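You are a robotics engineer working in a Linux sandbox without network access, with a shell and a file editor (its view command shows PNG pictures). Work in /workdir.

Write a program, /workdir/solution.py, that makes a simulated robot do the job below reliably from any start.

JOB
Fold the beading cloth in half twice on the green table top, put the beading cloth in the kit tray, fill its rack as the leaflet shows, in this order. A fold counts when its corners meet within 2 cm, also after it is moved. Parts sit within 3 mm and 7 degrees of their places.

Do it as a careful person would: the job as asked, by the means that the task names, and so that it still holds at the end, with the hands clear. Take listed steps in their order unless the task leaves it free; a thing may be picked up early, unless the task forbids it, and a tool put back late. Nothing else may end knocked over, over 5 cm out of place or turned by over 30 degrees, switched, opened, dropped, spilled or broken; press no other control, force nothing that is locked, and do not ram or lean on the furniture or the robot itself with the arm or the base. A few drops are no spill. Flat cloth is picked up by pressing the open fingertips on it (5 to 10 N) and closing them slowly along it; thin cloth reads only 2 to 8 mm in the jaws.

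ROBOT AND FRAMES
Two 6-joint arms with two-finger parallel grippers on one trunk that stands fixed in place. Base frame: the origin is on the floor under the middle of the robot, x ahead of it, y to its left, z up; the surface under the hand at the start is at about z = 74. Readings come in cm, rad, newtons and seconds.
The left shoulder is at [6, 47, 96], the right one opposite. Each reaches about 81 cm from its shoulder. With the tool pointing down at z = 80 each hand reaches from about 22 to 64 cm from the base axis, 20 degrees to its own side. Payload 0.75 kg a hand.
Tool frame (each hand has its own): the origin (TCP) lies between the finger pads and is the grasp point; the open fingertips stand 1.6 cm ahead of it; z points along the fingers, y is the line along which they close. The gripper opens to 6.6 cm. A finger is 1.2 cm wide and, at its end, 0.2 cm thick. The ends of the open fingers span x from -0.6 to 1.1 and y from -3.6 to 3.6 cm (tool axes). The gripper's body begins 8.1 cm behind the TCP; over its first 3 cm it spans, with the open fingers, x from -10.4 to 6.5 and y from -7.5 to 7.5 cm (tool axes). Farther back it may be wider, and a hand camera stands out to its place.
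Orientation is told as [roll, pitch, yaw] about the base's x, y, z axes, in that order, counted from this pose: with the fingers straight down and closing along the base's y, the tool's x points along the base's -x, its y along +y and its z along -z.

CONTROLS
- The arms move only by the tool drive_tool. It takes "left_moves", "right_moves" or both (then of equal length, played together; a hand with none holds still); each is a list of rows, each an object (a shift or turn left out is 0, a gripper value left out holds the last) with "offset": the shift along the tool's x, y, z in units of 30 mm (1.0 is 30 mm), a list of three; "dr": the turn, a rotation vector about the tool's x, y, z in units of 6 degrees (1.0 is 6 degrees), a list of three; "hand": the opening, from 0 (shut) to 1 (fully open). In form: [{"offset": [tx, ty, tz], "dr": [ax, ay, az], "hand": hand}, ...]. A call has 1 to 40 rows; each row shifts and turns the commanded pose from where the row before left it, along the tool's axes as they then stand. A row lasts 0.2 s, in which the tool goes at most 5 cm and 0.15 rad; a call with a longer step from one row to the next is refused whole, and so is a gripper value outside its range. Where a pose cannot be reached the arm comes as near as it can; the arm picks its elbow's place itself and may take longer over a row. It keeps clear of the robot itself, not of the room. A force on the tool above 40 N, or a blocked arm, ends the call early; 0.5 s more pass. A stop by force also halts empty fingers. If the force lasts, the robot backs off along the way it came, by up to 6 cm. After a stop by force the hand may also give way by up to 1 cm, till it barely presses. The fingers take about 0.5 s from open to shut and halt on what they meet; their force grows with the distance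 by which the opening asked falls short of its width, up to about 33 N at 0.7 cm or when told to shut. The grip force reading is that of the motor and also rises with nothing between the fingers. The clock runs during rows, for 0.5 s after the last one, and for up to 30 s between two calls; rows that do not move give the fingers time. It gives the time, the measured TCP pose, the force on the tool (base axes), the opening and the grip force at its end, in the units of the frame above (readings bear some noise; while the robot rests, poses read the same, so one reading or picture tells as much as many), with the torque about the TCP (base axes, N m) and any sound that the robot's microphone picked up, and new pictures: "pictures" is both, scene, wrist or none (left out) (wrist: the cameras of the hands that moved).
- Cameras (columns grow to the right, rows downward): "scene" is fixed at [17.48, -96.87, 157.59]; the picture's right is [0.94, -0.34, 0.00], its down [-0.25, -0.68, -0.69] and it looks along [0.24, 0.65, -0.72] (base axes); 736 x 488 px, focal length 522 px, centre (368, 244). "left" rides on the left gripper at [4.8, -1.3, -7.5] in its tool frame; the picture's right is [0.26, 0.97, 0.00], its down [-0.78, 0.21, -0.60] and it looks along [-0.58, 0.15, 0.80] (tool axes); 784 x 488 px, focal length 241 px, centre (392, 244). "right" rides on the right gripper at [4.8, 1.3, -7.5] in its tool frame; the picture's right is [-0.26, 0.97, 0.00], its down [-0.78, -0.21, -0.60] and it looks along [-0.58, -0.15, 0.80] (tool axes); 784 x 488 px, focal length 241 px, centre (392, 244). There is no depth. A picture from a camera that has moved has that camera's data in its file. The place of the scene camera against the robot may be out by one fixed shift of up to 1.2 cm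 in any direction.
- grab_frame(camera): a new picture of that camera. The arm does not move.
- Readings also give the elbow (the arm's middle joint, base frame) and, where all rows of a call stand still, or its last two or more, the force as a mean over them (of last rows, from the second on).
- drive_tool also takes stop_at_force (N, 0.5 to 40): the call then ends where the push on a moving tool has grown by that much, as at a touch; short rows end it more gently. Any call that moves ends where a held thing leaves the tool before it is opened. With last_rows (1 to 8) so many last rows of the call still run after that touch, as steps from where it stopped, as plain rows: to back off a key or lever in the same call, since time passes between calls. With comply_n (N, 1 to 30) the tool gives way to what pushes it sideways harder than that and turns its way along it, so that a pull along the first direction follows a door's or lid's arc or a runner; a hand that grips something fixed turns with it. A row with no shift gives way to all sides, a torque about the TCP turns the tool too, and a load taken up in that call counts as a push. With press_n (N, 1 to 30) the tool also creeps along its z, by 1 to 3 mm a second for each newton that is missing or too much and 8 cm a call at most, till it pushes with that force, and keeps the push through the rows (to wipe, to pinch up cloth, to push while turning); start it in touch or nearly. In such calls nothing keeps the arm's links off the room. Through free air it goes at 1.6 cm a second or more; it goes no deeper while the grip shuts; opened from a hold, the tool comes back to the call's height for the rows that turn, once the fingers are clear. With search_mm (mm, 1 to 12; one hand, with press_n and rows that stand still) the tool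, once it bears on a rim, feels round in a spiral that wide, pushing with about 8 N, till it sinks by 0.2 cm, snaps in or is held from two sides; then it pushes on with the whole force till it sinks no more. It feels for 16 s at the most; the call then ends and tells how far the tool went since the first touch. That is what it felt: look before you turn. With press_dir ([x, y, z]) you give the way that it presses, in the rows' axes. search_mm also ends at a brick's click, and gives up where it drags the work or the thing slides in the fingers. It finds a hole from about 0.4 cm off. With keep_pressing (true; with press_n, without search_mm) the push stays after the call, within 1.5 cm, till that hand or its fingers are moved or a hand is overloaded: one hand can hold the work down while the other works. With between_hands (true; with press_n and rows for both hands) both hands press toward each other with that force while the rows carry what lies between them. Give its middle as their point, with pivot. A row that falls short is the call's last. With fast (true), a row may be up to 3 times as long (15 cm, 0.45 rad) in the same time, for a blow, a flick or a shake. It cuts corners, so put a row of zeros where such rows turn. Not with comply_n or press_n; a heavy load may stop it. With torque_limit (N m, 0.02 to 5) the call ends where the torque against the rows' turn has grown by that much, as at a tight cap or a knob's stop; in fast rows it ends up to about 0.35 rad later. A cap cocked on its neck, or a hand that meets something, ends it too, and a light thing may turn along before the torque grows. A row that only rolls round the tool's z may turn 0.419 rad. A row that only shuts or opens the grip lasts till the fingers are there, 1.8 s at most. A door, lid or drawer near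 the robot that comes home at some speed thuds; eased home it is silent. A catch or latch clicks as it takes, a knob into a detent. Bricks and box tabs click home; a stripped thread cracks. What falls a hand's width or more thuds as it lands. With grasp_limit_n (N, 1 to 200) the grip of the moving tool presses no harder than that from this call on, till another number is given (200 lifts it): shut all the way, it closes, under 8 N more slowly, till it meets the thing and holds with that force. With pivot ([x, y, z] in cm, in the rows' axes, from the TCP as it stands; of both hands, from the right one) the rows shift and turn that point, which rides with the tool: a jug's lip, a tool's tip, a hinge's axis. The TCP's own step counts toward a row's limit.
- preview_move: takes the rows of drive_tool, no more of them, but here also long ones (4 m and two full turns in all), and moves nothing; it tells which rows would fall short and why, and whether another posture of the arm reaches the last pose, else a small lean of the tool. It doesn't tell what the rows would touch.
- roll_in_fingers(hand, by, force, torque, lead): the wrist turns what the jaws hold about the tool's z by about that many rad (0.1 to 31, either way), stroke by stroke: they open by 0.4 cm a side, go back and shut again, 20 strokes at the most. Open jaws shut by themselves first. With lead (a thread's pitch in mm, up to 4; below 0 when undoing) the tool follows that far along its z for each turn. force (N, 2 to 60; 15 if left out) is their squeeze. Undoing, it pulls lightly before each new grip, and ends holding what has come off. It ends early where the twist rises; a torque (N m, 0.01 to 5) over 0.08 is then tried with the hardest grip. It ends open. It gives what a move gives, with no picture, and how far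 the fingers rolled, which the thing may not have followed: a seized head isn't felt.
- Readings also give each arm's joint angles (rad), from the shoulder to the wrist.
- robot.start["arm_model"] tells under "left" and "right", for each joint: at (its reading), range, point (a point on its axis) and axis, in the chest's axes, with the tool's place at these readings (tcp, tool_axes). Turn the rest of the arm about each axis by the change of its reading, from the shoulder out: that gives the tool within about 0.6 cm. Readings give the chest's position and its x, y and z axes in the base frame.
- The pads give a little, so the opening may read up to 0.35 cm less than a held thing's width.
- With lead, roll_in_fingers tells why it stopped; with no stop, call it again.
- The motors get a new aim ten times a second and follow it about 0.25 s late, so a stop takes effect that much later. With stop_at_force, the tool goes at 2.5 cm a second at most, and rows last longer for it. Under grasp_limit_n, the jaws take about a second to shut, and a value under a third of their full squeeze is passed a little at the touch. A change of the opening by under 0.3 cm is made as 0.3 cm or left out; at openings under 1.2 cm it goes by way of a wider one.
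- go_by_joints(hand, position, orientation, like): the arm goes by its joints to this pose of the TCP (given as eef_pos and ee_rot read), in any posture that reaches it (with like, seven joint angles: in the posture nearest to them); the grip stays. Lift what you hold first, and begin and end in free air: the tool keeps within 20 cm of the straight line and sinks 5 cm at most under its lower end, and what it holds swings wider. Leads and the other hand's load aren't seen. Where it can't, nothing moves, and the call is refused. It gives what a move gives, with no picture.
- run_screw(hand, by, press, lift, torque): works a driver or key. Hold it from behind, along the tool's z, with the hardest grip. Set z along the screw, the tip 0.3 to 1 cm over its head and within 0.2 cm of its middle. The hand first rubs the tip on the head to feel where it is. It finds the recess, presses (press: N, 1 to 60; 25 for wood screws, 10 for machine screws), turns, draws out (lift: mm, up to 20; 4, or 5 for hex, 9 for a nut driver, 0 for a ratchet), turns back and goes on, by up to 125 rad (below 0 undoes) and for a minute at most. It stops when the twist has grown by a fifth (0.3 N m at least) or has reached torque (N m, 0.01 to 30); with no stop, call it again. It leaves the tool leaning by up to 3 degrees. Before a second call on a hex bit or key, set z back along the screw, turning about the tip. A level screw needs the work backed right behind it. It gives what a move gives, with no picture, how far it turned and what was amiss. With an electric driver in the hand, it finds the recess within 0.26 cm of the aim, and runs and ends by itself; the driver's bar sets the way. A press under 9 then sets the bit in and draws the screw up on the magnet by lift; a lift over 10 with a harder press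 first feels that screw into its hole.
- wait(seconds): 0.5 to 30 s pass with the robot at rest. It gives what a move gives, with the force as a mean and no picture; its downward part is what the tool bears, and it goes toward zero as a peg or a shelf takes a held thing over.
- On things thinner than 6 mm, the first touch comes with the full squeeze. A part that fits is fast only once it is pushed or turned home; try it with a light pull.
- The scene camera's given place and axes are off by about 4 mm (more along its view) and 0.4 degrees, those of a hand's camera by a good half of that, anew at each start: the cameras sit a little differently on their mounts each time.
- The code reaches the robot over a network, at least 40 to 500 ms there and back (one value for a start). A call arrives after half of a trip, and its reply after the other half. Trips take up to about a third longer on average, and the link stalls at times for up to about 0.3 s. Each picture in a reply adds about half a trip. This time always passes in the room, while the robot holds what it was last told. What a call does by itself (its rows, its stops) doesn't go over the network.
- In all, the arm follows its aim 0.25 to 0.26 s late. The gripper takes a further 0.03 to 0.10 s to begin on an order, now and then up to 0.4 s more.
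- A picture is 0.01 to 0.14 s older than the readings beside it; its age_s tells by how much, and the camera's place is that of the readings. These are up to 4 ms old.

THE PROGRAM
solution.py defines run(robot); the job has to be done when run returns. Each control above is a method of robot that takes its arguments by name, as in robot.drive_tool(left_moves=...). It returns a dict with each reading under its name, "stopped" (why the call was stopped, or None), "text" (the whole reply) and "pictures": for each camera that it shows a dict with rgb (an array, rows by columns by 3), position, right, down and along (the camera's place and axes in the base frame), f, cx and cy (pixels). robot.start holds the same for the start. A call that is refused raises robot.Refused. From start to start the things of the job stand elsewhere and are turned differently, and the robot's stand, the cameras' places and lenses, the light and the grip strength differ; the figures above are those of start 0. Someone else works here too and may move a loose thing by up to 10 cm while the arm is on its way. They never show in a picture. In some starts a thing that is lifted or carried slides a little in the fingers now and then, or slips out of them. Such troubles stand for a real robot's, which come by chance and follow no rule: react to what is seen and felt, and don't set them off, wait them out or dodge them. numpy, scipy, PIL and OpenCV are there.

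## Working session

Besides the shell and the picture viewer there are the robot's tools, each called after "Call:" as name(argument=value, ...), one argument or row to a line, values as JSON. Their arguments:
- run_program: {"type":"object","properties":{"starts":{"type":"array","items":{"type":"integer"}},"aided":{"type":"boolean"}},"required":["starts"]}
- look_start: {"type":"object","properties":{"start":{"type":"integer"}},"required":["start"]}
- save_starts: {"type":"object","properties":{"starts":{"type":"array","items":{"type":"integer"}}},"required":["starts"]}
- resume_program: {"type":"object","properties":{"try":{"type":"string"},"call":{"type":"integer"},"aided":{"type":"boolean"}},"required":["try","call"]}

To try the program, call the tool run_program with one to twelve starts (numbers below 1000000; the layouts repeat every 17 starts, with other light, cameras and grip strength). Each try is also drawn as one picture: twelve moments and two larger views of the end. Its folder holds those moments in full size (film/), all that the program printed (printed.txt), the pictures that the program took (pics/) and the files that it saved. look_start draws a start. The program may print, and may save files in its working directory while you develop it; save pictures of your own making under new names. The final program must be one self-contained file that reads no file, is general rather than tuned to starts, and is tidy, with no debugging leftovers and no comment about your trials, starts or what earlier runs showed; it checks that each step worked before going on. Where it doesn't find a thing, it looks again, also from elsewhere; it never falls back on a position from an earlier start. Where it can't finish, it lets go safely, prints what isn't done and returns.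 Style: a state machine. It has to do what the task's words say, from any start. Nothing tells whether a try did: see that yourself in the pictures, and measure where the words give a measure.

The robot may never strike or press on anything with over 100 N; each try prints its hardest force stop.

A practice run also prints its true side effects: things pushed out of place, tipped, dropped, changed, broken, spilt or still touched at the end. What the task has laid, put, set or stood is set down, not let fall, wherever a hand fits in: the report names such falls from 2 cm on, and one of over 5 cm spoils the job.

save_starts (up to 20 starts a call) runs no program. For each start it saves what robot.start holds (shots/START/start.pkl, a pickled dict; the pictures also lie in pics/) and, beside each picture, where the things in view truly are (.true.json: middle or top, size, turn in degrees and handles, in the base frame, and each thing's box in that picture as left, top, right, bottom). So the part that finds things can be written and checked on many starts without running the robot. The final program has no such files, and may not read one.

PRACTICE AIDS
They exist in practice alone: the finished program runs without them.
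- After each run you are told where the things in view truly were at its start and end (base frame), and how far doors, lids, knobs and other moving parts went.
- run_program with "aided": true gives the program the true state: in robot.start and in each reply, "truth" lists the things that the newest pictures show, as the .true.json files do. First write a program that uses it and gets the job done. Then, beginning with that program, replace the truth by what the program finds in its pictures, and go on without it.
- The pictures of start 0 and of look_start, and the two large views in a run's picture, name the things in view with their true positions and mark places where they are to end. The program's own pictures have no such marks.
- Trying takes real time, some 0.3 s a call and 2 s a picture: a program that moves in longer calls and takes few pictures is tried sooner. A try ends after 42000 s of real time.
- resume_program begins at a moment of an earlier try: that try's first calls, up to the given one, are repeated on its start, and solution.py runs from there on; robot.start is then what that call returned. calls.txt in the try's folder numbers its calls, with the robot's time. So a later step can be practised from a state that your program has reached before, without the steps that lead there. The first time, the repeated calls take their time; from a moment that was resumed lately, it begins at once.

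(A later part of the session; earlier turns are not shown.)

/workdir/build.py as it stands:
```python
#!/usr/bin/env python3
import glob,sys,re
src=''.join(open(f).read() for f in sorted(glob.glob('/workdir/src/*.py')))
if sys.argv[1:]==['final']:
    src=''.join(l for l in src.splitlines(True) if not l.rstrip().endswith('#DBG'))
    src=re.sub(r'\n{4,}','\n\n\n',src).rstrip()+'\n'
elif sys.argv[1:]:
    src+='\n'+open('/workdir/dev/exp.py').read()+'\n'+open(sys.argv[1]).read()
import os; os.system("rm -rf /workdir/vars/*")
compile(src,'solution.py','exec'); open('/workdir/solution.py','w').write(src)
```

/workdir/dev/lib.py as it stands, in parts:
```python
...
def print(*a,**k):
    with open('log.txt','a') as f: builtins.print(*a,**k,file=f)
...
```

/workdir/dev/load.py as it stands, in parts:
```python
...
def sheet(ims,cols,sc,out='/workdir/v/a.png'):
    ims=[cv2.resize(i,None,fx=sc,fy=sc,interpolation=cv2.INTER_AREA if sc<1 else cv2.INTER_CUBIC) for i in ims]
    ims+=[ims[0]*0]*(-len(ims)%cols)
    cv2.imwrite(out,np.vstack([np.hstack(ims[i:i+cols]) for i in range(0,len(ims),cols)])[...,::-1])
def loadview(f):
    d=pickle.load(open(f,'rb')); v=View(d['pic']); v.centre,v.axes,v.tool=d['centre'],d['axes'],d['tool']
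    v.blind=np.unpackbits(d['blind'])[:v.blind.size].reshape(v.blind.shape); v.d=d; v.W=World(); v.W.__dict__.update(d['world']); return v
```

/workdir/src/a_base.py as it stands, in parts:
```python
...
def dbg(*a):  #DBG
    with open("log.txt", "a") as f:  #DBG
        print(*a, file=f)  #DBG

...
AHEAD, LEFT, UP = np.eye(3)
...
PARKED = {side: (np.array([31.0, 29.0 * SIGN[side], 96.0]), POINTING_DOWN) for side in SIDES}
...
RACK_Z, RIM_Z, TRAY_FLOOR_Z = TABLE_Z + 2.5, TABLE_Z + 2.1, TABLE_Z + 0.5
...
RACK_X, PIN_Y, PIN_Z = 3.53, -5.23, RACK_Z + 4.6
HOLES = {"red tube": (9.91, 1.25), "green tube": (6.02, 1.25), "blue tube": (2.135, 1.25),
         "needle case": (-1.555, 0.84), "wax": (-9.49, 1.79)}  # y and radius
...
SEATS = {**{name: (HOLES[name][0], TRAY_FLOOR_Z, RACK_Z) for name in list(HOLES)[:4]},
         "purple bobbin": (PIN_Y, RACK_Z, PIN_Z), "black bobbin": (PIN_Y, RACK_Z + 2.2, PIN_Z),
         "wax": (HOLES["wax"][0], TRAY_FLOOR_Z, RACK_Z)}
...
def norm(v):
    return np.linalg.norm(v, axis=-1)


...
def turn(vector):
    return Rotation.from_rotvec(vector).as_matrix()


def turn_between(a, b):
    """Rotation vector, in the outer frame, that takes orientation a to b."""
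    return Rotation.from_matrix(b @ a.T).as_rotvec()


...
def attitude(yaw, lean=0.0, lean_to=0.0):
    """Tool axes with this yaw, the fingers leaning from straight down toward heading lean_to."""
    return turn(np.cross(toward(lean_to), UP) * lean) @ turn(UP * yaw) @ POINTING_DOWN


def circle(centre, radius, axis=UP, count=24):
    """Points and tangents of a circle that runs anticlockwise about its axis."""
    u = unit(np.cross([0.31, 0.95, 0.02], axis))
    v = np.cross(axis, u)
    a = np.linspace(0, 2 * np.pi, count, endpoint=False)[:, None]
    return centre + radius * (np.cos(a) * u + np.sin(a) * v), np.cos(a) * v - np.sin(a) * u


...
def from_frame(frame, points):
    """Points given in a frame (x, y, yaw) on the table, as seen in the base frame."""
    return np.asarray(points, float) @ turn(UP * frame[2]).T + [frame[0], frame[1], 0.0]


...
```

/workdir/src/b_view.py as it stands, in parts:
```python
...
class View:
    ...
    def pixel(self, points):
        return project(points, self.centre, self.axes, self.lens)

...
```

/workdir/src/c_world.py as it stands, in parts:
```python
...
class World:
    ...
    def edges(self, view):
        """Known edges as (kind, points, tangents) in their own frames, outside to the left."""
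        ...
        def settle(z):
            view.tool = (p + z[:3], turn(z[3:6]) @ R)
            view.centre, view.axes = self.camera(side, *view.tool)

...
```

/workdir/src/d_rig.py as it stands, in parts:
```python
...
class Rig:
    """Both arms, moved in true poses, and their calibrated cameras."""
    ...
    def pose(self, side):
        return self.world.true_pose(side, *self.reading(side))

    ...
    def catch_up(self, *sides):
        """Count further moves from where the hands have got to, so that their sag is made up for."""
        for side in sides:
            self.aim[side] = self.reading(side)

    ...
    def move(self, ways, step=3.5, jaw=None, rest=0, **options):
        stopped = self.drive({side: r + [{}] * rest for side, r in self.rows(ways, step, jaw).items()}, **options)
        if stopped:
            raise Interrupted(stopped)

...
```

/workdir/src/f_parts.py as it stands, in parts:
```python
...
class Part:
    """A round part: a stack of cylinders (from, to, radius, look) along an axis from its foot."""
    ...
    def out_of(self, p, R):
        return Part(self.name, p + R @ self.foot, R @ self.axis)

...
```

```bash
cd /workdir && grep -n -E "^STATE (SEAT|PICK) (red|green)" runs/029_start0/log.txt; awk '/^STATE SEAT red/,/^STATE SEAT green/' runs/029_start0/log.txt | grep -v -E "found|STATE NEXT" | cut -c1-190 | sed -e 's/  */ /g' | awk 'NR<36 || NR>68' | head -90
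```

```text
35:STATE PICK red tube
60:STATE PICK red tube
73:STATE SEAT red tube
106:STATE PICK green tube
139:STATE PICK green tube
174:STATE PICK green tube
187:STATE SEAT green tube
STATE SEAT red tube
 [22] t200.6 w914 n15 r [ 33.48 -25.14 88.52] 0.56 F3.3 T-0.09 o2.21 g33.5 pictures 
 held [0.3 0.04 5.4 ] [-0.99 -0.21] 0.75 0.92
 view right (131, 131, 148) 52 0.97 [ 0.04 -0.06 0.01] [ 0.24 -0.09 -0.33] [0.08 0.12 0. ]
 [23] t202.7 w921 n6 r [ 33.39 -25.38 82.6 ] -0.42 F2.6 T0.00 o2.21 g33.4 pictures 
 settle {'r': (array([0.06, 0.1 , 0.01]), array([-0.11, 0.21, -0.16]))}
 held [0.33 0.05 5.38] [-1.06 -0.25] 0.79 0.95
 view right (100, 104, 135) 27 0.74 [ 0.05 -0.02 0.05] [-0.02 0.11 -0.17] [-0.03 0.04 -0. ]
OVER red tube [-0.05 -0.14 2.76] [0.05 0.09]
 [24] t204.6 w927 n5 r [ 33.5 -25.13 82.59] -0.12 F3.0 T-0.05 o2.21 g32.6 pictures 
 settle {'r': (array([-0.03, -0.11, -0. ]), array([ 0.16, -0.14, -0.03]))}
 held [0.35 0.04 5.34] [-0.92 -0.17] 0.65 0.94
 view right (108, 114, 133) 30 0.85 [ 0.04 -0.02 0.06] [-0.1 0.09 -0.16] [-0.01 -0. -0. ]
OVER red tube [0.05 0.07 2.79] [0.12 0.09]
 [25] t206.5 w934 n5 r [ 33.54 -25.2 82.67] -0.18 F2.1 T-0.07 o2.21 g33.3 pictures 
 settle {'r': (array([-0.09, 0. , -0.12]), array([-0.14, 0.01, 0.08]))}
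 held [0.33 0.03 5.37] [-1.05 -0.05] 0.72 0.95
 view right (105, 111, 134) 31 0.85 [0.02 0. 0.03] [-0.09 0.05 -0.11] [-0. -0.01 -0. ]
OVER red tube [0.1 0.05 2.78] [-0.13 -0. ]
 [26] t208.4 w940 n5 r [ 33.38 -25.37 82.53] -0.09 F2.5 T-0.05 o2.21 g33.3 pictures 
 settle {'r': (array([0.06, 0.14, 0.05]), array([0.36, 0.05, 0.32]))}
 held [0.58 0.07 5.28] [-2.88 -0.39] 0.78 0.92
 view right (98, 101, 124) 29 0.92 [ 0.01 -0.04 -0.06] [-0.03 -0.01 0. ] [-0. 0.01 -0. ]
OVER red tube [-0.1 -0.46 2.67] [0.25 2.14]
 [27] t211.7 w949 n12 r [ 33.44 -25.36 80.52] -0.22 F3.1 T-0.08 o2.21 g32.8 press_n press_dir 
PRESSED red tube [-0.03 -0.38 0.73]
 [28] t229.4 w1011 n3 r [ 33.46 -25.46 80.15] -0.48 F8.9 T-0.35 o2.21 g33.0 press_n press_dir search_mm 
SEARCHED red tube [ 0.02 -0.45 0.35] t: 229.4 left_eef_pos: [31.45, 29.04, 95.71] left_ee_rot: [0.03, -0.037, -0.098] left_wrist_force: [0.8, -1.2, -0.5] left_mean force: [1.56, -1.27, -0.3
 [29] t230.6 w1015 n2 r [ 33.43 -25.91 79.99] -0.33 F3.4 T-0.06 o4.61 g0.0 
 [30] t232.5 w1019 n6 r [ 32.77 -26.45 84.99] 1.25 F-5.0 T0.09 o4.61 g0.1 pictures 
 view right (166, 169, 201) 41 0.92 [-0.04 -0.01 -0.06] [ 0.12 -0.16 0.13] [ 0.02 -0.03 0. ]
SITS red tube [0.03 0.16 0.19] [ 0.2 -2.12] 0.74 8.5/10.2
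STATE PICK green tube
 [31] t237.0 w1029 n17 l [60.14 28.81 83.46] -0.49 F3.6 T-0.01 o4.61 g0.1 r [ 30.54 -29.29 95.09] -1.14 F-4.9 T-0.05 o4.61 g0.1 pictures 
 view left (25, 25, 25) 0 0.00 [-0.02 0.11 0.14] [ 0.14 -0.21 0.05] [ 0.01 -0.01 -0. ]
 [48] t271.9 w1132 n4 r [33.85 0.39 80.1 ] 0.06 F3.4 T0.06 o4.61 g0.1 pictures 
 view right (56, 57, 63) 0 0.00 [-0.03 0.04 -0.03] [ 0.04 -0.05 0.14] [-0.01 0.01 -0. ]
AT green tube right [ 0.28 -0.02 0.51] 0.49
 [49] t273.4 w1136 n3 r [33.55 -0.02 83.37] 0.13 F-4.6 T0.08 o4.61 g0.0 
 [50] t275.1 w1141 n5 r [33.66 0.21 83.66] 0.03 F-1.2 T0.00 o4.61 g0.1 
 settle {'r': (array([ 0.05, -0.04, 0.34]), array([-0.03, -0.02, -0.16]))}
 [51] t276.8 w1144 n5 r [33.7 0.1 84.08] -0.23 F0.5 T0.08 o4.61 g0.1 
 settle {'r': (array([ 0.01, 0.07, -0.08]), array([ 0.31, 0.08, -0.27]))}
 [52] t278.3 w1149 n4 r [33.83 0.49 80.32] 0.29 F2.7 T0.08 o4.61 g0.0 pictures 
 view right (57, 57, 63) 0 0.00 [-0.02 0.04 -0.02] [-0.02 0.02 0.08] [-0.01 0. -0. ]
AT green tube right [ 0.36 -0.05 0.77] 0.47
 [53] t279.9 w1153 n3 r [33.57 0.09 83.59] 0.35 F-4.2 T-0.03 o4.61 g0.2 
 [54] t281.6 w1158 n5 r [33.69 0.18 83.84] 0.26 F0.4 T0.05 o4.61 g0.1 
 settle {'r': (array([ 0. , -0.01, 0.16]), array([-0.28, -0.14, 0.14]))}
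 [55] t283.1 w1162 n4 r [33.91 0.41 80.52] 0.20 F2.6 T0.02 o4.61 g0.2 pictures 
 view right (53, 55, 63) 0 0.00 [-0.03 -0. -0.03] [0.04 0.02 0.11] [-0.01 0. -0. ]
AT green tube right [0.27 0.06 0.96] 0.52
 [56] t284.6 w1166 n3 r [33.76 -0.05 83.81] 0.00 F-4.8 T0.03 o4.61 g0.1 
 [57] t285.9 w1169 n2 r [33.77 -0.04 83.96] 0.01 F-3.8 T-0.05 o0.0 g25.6 
 [58] t287.4 w1174 n2 r [33.83 0.02 84. ] 0.00 F-3.7 T-0.01 o4.68 g0.0 
 [59] t289.1 w1179 n5 r [33.76 -0.06 87.79] -0.03 F-4.3 T0.03 o4.68 g0.0 pictures 
 view right (63, 63, 71) 0 0.00 [ 0.06 -0.08 0. ] [ 0.11 -0. 0.24] [ 0. -0.01 0. ]
STATE SEARCH green tube
 [60] t292.7 w1190 n14 l [29.44 30.27 97.22] -0.33 F-3.8 T0.08 o6.43 g0.0 r [ 30.98 -29.1 96.16] 1.87 F0.9 T0.03 o4.68 g0.1 pictures 
 view left (104, 104, 108) 0 0.00 [-0.03 0.02 -0.05] [-0.03 -0.1 0.3 ] [-0. 0. -0.]
STATE PICK green tube
 [61] t297.6 w1204 n15 r [34.4 0.76 85.69] 0.12 F2.1 T0.08 o4.68 g0.2 pictures 
 view right (62, 63, 67) 0 0.00 [-0.02 0. -0.02] [ 0.04 -0.05 0.09] [-0. 0. 0.]
 [62] t300.2 w1211 n5 r [33.36 0.51 84.2 ] -0.49 F3.3 T0.07 o4.68 g0.0 
 settle {'r': (array([ 0.36, -0.36, -0.2 ]), array([ 0.01, 0.56, -0.2 ]))}
 [63] t301.9 w1216 n5 r [33.79 -0.09 83.78] 0.18 F1.6 T0.04 o4.68 g0.0 
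 settle {'r': (array([-0.06, 0.24, 0.22]), array([ 0.39, -0.43, -0.21]))}
 [64] t303.4 w1221 n4 r [33.95 0.19 79.72] 0.13 F1.8 T0.04 o4.68 g0.0 pictures 
 view right (55, 56, 64) 0 0.00 [-0.03 0.03 -0. ] [-0.01 -0. 0.08] [-0. 0. -0.]
AT green tube right [0.17 0.17 0.21] 0.49
 [65] t304.8 w1226 n2 r [33.93 0.22 79.71] 0.25 F6.1 T0.05 o2.27 g33.0 
STATE SEAT green tube
```

```bash
cd /workdir && cat > t28.py <<'E'
exec(open('dev/load.py').read())
for f in sorted(glob.glob(f'runs/{sys.argv[1]}/v*_*.pkl')):
    d=pickle.load(open(f,'rb'))
    if not d.get('held'): continue
    h=Part(d['held']['name'],d['held']['foot'],d['held']['axis']); w=h.out_of(*d['tool'])
    t=min(d['truth'],key=lambda t:norm(np.array(t.get('centre',[0,0,0]))-w.middle))
    print(f[-14:-4],h.name[:6],h.foot,np.degrees(h.axis[:2]),'own tilt %.1f'%np.degrees(np.arccos(w.axis[2])),'true',t.get('tilt'),np.array(t['centre'])-w.middle,d['opening'])
E
python3 t28.py 029_start0 | sed -e 's/  */ /g'
```

```text
/v012_left red tu [0.21 0.02 5.51] [ 0.35 -0.06] own tilt 0.5 true 0 [ 0.09 0.05 -0.12] 2.21
v022_right red tu [0.3 0.04 5.4 ] [-0.99 -0.21] own tilt 0.8 true 1 [ 0.14 0.11 -0.12] 2.21
v023_right red tu [0.33 0.05 5.38] [-1.06 -0.25] own tilt 0.1 true 1 [ 0.11 0.1 -0.16] 2.21
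v024_right red tu [0.35 0.04 5.34] [-0.92 -0.17] own tilt 0.2 true 1 [ 0.11 0.09 -0.29] 2.21
v025_right red tu [0.33 0.03 5.37] [-1.05 -0.05] own tilt 0.1 true 1 [ 0.09 0.03 -0.18] 2.21
v026_right red tu [0.58 0.07 5.28] [-2.88 -0.39] own tilt 2.2 true 1 [ 0.16 0.21 -0.27] 2.21
/v040_left green [ 0.31 -0.03 5.66] [0.27 0.2 ] own tilt 0.5 true 1 [ 0.27 -0.04 -0.14] 2.23
v066_right green [ 0.54 -0.06 5.59] [-1.07 0.87] own tilt 1.2 true 1 [ 0.01 0.11 -0.24] 2.27
v067_right green [0.59 0.04 5.57] [-1.43 0.17] own tilt 1.1 true 1 [ 0.14 0.07 -0.19] 2.27
/v077_left blue t [0.37 0.04 5.53] [ 0.15 -0.33] own tilt 0.8 true 0 [ 0.3 -0.1 -0. ] 2.24
v104_right blue t [ 0.34 -0.04 5.59] [-0.39 0.52] own tilt 0.9 true 1 [-0. 0.12 -0.15] 2.25
v105_right blue t [0.4 0.07 5.56] [-1.03 -0.37] own tilt 1.3 true 1 [ 0.01 0.09 -0.26] 2.25
v106_right blue t [0.5 0.07 5.49] [-1.42 -0.46] own tilt 0.7 true 1 [ 0.05 0.22 -0.37] 2.25
v107_right blue t [0.43 0.09 5.42] [-0.27 -1. ] own tilt 1.4 true 2 [ 0.02 0.22 -0.37] 2.25
v108_right blue t [0.44 0.09 5.36] [-0.15 -1.11] own tilt 0.4 true 1 [ 0.03 0.2 -0.36] 2.25
/v117_left needle [0.48 0.02 5.46] [-0.11 -0.21] own tilt 0.5 true 1 [ 0.35 -0.22 -0.09] 1.43
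v131_right needle [ 0.26 -0.03 5.59] [0.1 0.64] own tilt 1.7 true 2 [ 0.03 -0.02 -0.11] 1.44
v132_right needle [ 0.27 -0.03 5.55] [0.08 0.97] own tilt 0.3 true 0 [ 0.02 0.1 -0.2 ] 1.44
v133_right needle [ 0.27 -0.03 5.55] [0.12 1. ] own tilt 0.3 true 0 [ 0.09 0.09 -0.27] 1.44
v134_right needle [ 0.28 -0.02 5.52] [0.28 0.97] own tilt 0.3 true 0 [ 0.08 0.1 -0.32] 1.44
v135_right needle [ 0.28 -0.03 5.51] [0.3 1.04] own tilt 0.1 true 0 [ 0.04 0.08 -0.33] 1.44
/v144_left purple [ 0.42 -0. 1.93] [-0.68 0.36] own tilt 0.8 true 0 [ 0.29 -0.21 -0.2 ] 2.55
v186_right purple [0.31 0.01 1.98] [-0.45 -0.07] own tilt 0.5 true 1 [ 0.06 0.09 -0.03] 2.58
v187_right purple [ 0.3 -0. 1.98] [-0.15 0.14] own tilt 0.5 true 1 [ 0.07 0.05 -0.02] 2.58
/v197_left black [0.44 0.01 2.28] [-0.21 0.02] own tilt 0.5 true 0 [ 0.36 -0.3 -0.16] 2.58
v207_right black [0.52 0. 2.46] [-0.57 0.16] own tilt 0.4 true 1 [ 0.03 0.15 -0.03] 2.52
v208_right black [ 0.52 -0. 2.45] [-0.59 0.3 ] own tilt 0.1 true 0 [-0.02 0.15 -0.04] 2.52
v209_right black [ 0.52 -0. 2.46] [-0.63 0.36] own tilt 0.2 true 0 [0.01 0.12 0.01] 2.52
v210_right black [ 0.52 -0. 2.45] [-0.57 0.43] own tilt 0.3 true 0 [-0.04 0.11 -0.06] 2.52
v211_right black [0.53 0. 2.44] [-0.73 0.24] own tilt 0.5 true 1 [ 0. 0.12 -0.1 ] 2.52
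/v221_left wax [ 0.39 -0.03 3.92] [-0.8 0.44] own tilt 0.4 true 0 [ 0.25 -0.31 -0.17] 3.29
v235_right wax [0.36 0. 3.73] [-0.68 -0.29] own tilt 0.3 true 1 [-0. 0.2 -0.02] 3.25
v236_right wax [0.38 0.01 3.69] [-0.51 -0.2 ] own tilt 0.2 true 1 [ 0.05 0.22 -0.03] 3.23
v237_right wax [0.38 0.01 3.66] [-0.17 0.06] own tilt 0.6 true 1 [ 0.06 0.21 -0.07] 3.23
v238_right wax [0.37 0.01 3.68] [0.24 0.24] own tilt 0.3 true 1 [ 0.06 0.31 -0.11] 3.23
v239_right wax [0.38 0.01 3.66] [0.38 0.37] own tilt 0.2 true 1 [ 0.07 0.28 -0.14] 3.23
```

```bash
cd /workdir && cat > t29.py <<'E'
exec(open('dev/load.py').read())
ims=[]
for f in sys.argv[2:]:
    v=loadview(f'runs/{sys.argv[1]}/{f}.pkl'); d=v.d; h=Part(d['held']['name'],d['held']['foot'],d['held']['axis'])
    K=4; c=v.pixel(h.out_of(*v.tool).middle); l,t=int(c[0]-62),int(c[1]-72)
    im=cv2.resize(d['pic']['rgb'][t:t+135,l:l+125],None,fx=K,fy=K,interpolation=cv2.INTER_CUBIC)
    P=lambda u: tuple(np.round((u-[l,t]+.5)*K-.5).astype(int).tolist())
    for u in v.pixel(h.out_of(*v.tool).edges(v.centre)[0]): cv2.circle(im,P(u),1,(0,255,255),-1)
    y=SEATS[h.name][0]
    if h.name in HOLES:
        for u in v.pixel(circle(from_frame(v.W.tray,[RACK_X,y,RACK_Z]),HOLES[h.name][1],count=40)[0]): cv2.circle(im,P(u),1,(255,0,255),-1)
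    ims.append(im)
sheet(ims,3,1)
E
python3 t29.py 029_start0 v022_right v025_right v026_right v108_right v135_right v239_right
```

```text
(no output)
```

View /workdir/v/a.png

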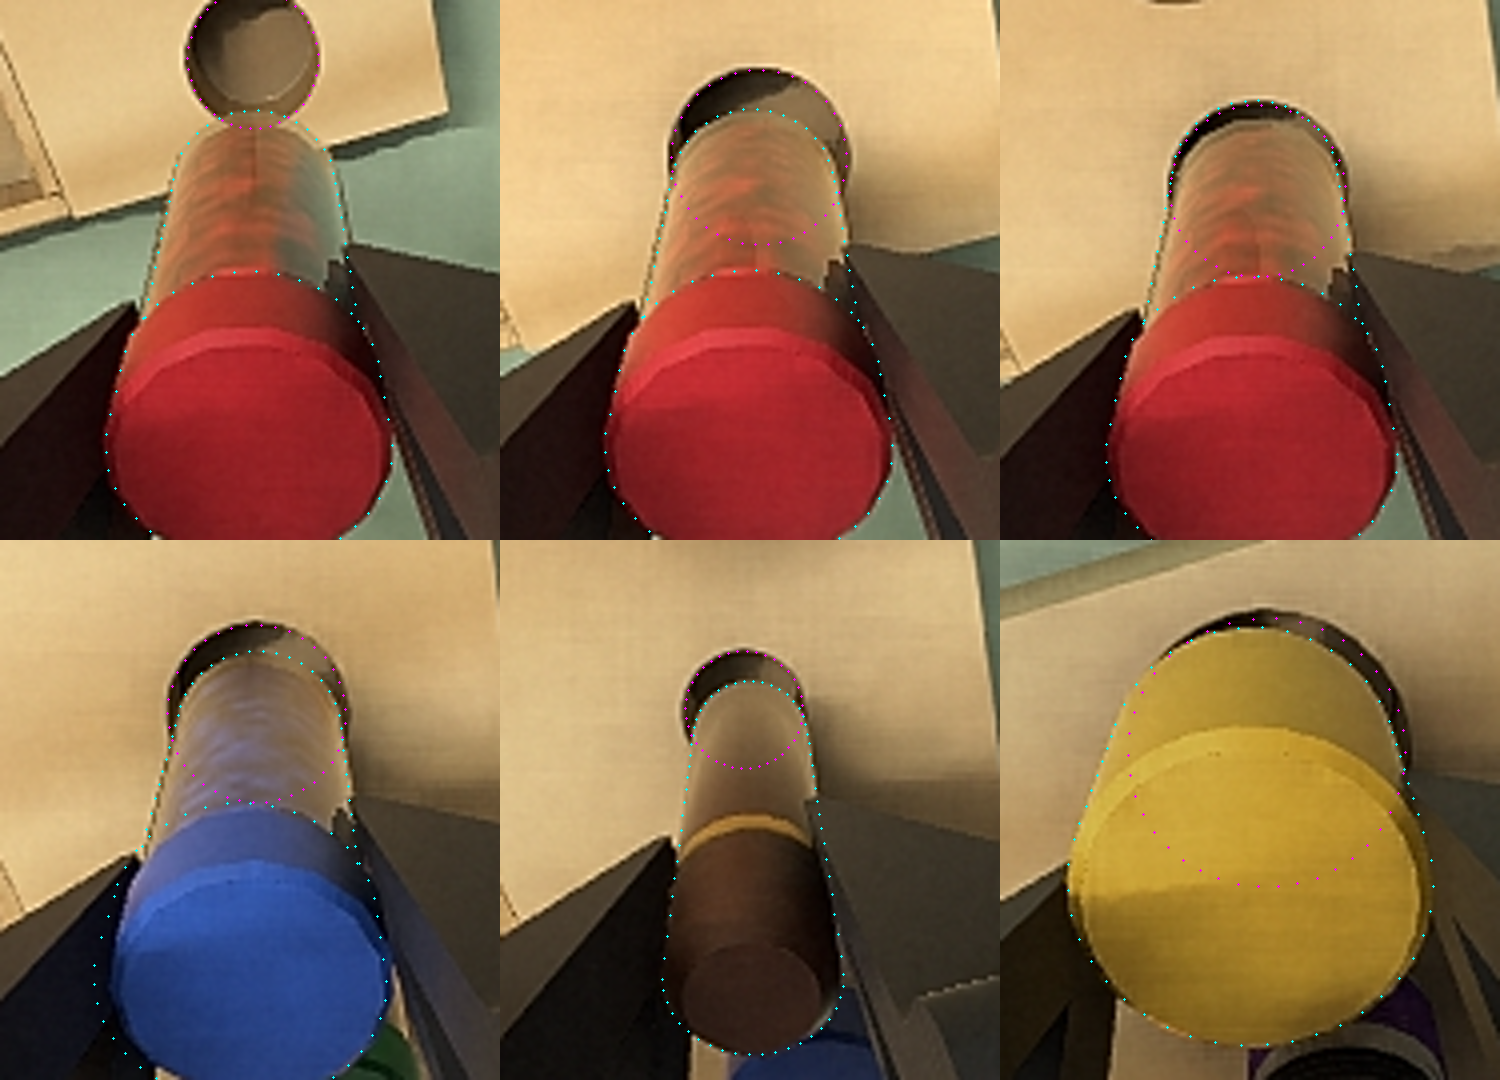

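```bash
cd /workdir && cat > e22.py <<'E'
def run(robot):
    rig=Rig(robot); rng=np.random.default_rng(1); old=Rig.backed_off
    rig.move({'left':[PARKED['left']]})
    for spot in ((33.5,-30,88),(34,0,86)):
        R=attitude(np.pi/2); P=np.array(spot,float)
        rig.move({'right':[(P+UP*5,R),(P,R)]}); rig.catch_up('right')
        for k in (1,1.7,2.5):
            def bo(side,p,R,rise):
                q,Q=old(side,p,R,rise); return p+(q-p)*k, turn(turn_between(R,Q)*k)@R
            rig.backed_off=bo; E=[]
            for i in range(9):
                p=P+rng.normal(0,0.12,3); Q=turn(rng.normal(0,0.004,3))@R
                rig.settle({'right':(p,Q)},tries=1); a,B=rig.pose('right')
                E.append(np.r_[(a+B[:,2]*5.5)-(p+Q[:,2]*5.5),np.degrees(turn_between(Q,B))])
            dbg('RMS',spot,k,np.sqrt((np.array(E[1:])**2).mean(0)))
E
./build.py e22.py
```

```text
(no output)
```

Call:
run_program(
  starts=[1,6,12],
  aided=true,
)

```text
start 1: the program ran to its end; ended at 107 s after 57 calls; force stops 0; side effects: none; picture: runs/030_start1/film.png
truly, at the start (base frame, cm): beading cloth middle [43.1, -0.8, 74.1], its own corners [[25.3, 14.8, 74.1], [27.6, -17.5, 74.1], [59.9, -15.7, 74.1], [57.5, 16.5, 74.1]], 100% lying open; green table top top [54.5, -2.0, 74.0], turned -90.0 degrees; kit tray top [50.0, -35.5, 74.5], turned -90.0 degrees; sample tube middle [45.4, 28.0, 77.2], turned -21.0 degrees; sample tube middle [46.6, 37.7, 77.2], turned -137.0 degrees; sample tube middle [60.1, 34.9, 77.2], turned 57.0 degrees; needle case middle [29.8, 27.4, 77.2], turned -75.0 degrees; thread bobbin middle [39.8, 34.6, 75.1], turned -140.0 degrees; thread bobbin middle [30.2, 40.5, 75.1], turned 169.0 degrees; beeswax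 cake middle [35.4, 22.7, 75.7], turned -44.0 degrees; kit tray middle [46.0, -35.5, 77.5], turned -90.0 degrees
truly, at the end (base frame, cm): beading cloth middle [43.1, -0.8, 74.1], its own corners [[25.3, 14.8, 74.1], [27.6, -17.5, 74.1], [59.9, -15.7, 74.1], [57.5, 16.5, 74.1]], 100% lying open; green table top top [54.5, -2.0, 74.0], turned -90.0 degrees; kit tray top [50.0, -35.5, 74.5], turned -90.0 degrees; sample tube middle [45.4, 28.0, 77.2], turned -21.0 degrees; sample tube middle [46.6, 37.7, 77.2], turned -137.0 degrees; sample tube middle [60.1, 34.9, 77.2], turned 57.0 degrees; needle case middle [29.8, 27.4, 77.2], turned -75.0 degrees; thread bobbin middle [39.8, 34.6, 75.1], turned -140.0 degrees; thread bobbin middle [30.2, 40.5, 75.1], turned 169.0 degrees; beeswax cake middle [35.4, 22.7, 75.7], turned -44.0 degrees; kit tray middle [46.0, -35.5, 77.5], turned -90.0 degrees

start 6: the program ran to its end; ended at 105 s after 57 calls; force stops 0; side effects: none; picture: runs/030_start6/film.png
truly, at the start (base frame, cm): beading cloth middle [49.6, 0.8, 74.1], its own corners [[32.3, 16.8, 74.1], [33.8, -15.5, 74.1], [66.1, -14.5, 74.1], [64.5, 17.7, 74.1]], 100% lying open; green table top top [59.5, 3.0, 74.0], turned -90.0 degrees; kit tray top [55.0, -30.5, 74.5], turned -90.0 degrees; sample tube middle [60.6, 35.7, 77.2], turned -172.0 degrees; sample tube middle [32.8, 32.9, 77.2], turned -83.0 degrees; sample tube middle [41.4, 51.8, 77.2], turned -52.0 degrees; needle case middle [38.1, 35.2, 77.2], turned -90.0 degrees; thread bobbin middle [56.8, 44.3, 75.1], turned 25.0 degrees; thread bobbin middle [52.5, 27.3, 75.1], turned -8.0 degrees; beeswax cake middle [34.6, 40.2, 75.7], turned -114.0 degrees; kit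 tray middle [51.0, -30.5, 77.5], turned -90.0 degrees
truly, at the end (base frame, cm): beading cloth middle [49.6, 0.8, 74.1], its own corners [[32.3, 16.8, 74.1], [33.8, -15.5, 74.1], [66.1, -14.5, 74.1], [64.5, 17.7, 74.1]], 100% lying open; green table top top [59.5, 3.0, 74.0], turned -90.0 degrees; kit tray top [55.0, -30.5, 74.5], turned -90.0 degrees; sample tube middle [60.6, 35.7, 77.2], turned -172.0 degrees; sample tube middle [32.8, 32.9, 77.2], turned -83.0 degrees; sample tube middle [41.4, 51.8, 77.2], turned -52.0 degrees; needle case middle [38.1, 35.2, 77.2], turned -90.0 degrees; thread bobbin middle [56.8, 44.3, 75.1], turned 25.0 degrees; thread bobbin middle [52.5, 27.3, 75.1], turned -8.0 degrees; beeswax cake middle [34.6, 40.2, 75.7], turned -114.0 degrees; kit tray middle [51.0, -30.5, 77.5], turned -90.0 degrees

start 12: the program ran to its end; ended at 115 s after 57 calls; force stops 0; side effects: none; picture: runs/030_start12/film.png
truly, at the start (base frame, cm): beading cloth middle [38.5, -6.9, 74.1], its own corners [[20.7, 8.8, 74.1], [22.9, -23.5, 74.1], [55.2, -21.9, 74.1], [53.0, 10.3, 74.1]], 100% lying open; green table top top [49.5, -7.0, 74.0], turned -90.0 degrees; sample tube middle [52.0, 35.1, 77.2], turned 145.0 degrees; sample tube middle [37.5, 31.7, 77.2], turned -78.0 degrees; sample tube middle [56.3, 22.1, 77.2], turned -84.0 degrees; needle case middle [26.5, 13.1, 77.2], turned -75.0 degrees; thread bobbin middle [36.5, 18.6, 75.1], turned 109.0 degrees; thread bobbin middle [37.9, 14.0, 75.1], turned 4.0 degrees; beeswax cake middle [45.7, 24.8, 75.7], turned 29.0 degrees; kit tray middle [41.0, -40.5, 77.5], turned -90.0 degrees
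truly, at the end (base frame, cm): beading cloth middle [38.5, -6.9, 74.1], its own corners [[20.7, 8.8, 74.1], [22.9, -23.5, 74.1], [55.2, -21.9, 74.1], [53.0, 10.3, 74.1]], 100% lying open; green table top top [49.5, -7.0, 74.0], turned -90.0 degrees; kit tray top [45.0, -40.5, 74.5], turned -90.0 degrees; sample tube middle [52.0, 35.1, 77.2], turned 145.0 degrees; sample tube middle [37.5, 31.7, 77.2], turned -78.0 degrees; sample tube middle [56.3, 22.1, 77.2], turned -84.0 degrees; needle case middle [26.5, 13.1, 77.2], turned -75.0 degrees; thread bobbin middle [36.5, 18.6, 75.1], turned 109.0 degrees; thread bobbin middle [37.9, 14.0, 75.1], turned 4.0 degrees; beeswax cake middle [45.7, 24.8, 75.7], turned 29.0 degrees; kit tray middle [41.0, -40.5, 77.5], turned -90.0 degrees
```

```bash
cd /workdir && grep -h RMS runs/030_*/log.txt
```

```text
RMS (33.5, -30, 88) 1 [0.12 0.07 0.1  0.16 0.22 0.25]
RMS (33.5, -30, 88) 1.7 [0.09 0.15 0.05 0.13 0.13 0.13]
RMS (33.5, -30, 88) 2.5 [0.09 0.06 0.06 0.16 0.17 0.13]
RMS (34, 0, 86) 1 [0.11 0.11 0.3  0.2  0.2  0.08]
RMS (34, 0, 86) 1.7 [0.15 0.1  0.22 0.15 0.12 0.14]
RMS (34, 0, 86) 2.5 [0.16 0.11 0.11 0.23 0.2  0.21]
RMS (33.5, -30, 88) 1 [0.04 0.08 0.05 0.12 0.13 0.22]
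RMS (33.5, -30, 88) 1.7 [0.04 0.06 0.02 0.19 0.24 0.15]
RMS (33.5, -30, 88) 2.5 [0.05 0.08 0.05 0.1  0.17 0.18]
RMS (34, 0, 86) 1 [0.06 0.1  0.16 0.27 0.21 0.18]
RMS (34, 0, 86) 1.7 [0.1  0.09 0.08 0.15 0.26 0.17]
RMS (34, 0, 86) 2.5 [0.07 0.07 0.07 0.18 0.13 0.2 ]
RMS (33.5, -30, 88) 1 [0.11 0.04 0.08 0.16 0.22 0.17]
RMS (33.5, -30, 88) 1.7 [0.08 0.09 0.08 0.18 0.29 0.17]
RMS (33.5, -30, 88) 2.5 [0.12 0.07 0.15 0.19 0.13 0.1 ]
RMS (34, 0, 86) 1 [0.14 0.08 0.35 0.33 0.31 0.15]
RMS (34, 0, 86) 1.7 [0.13 0.09 0.23 0.17 0.21 0.18]
RMS (34, 0, 86) 2.5 [0.24 0.12 0.12 0.18 0.23 0.19]
```

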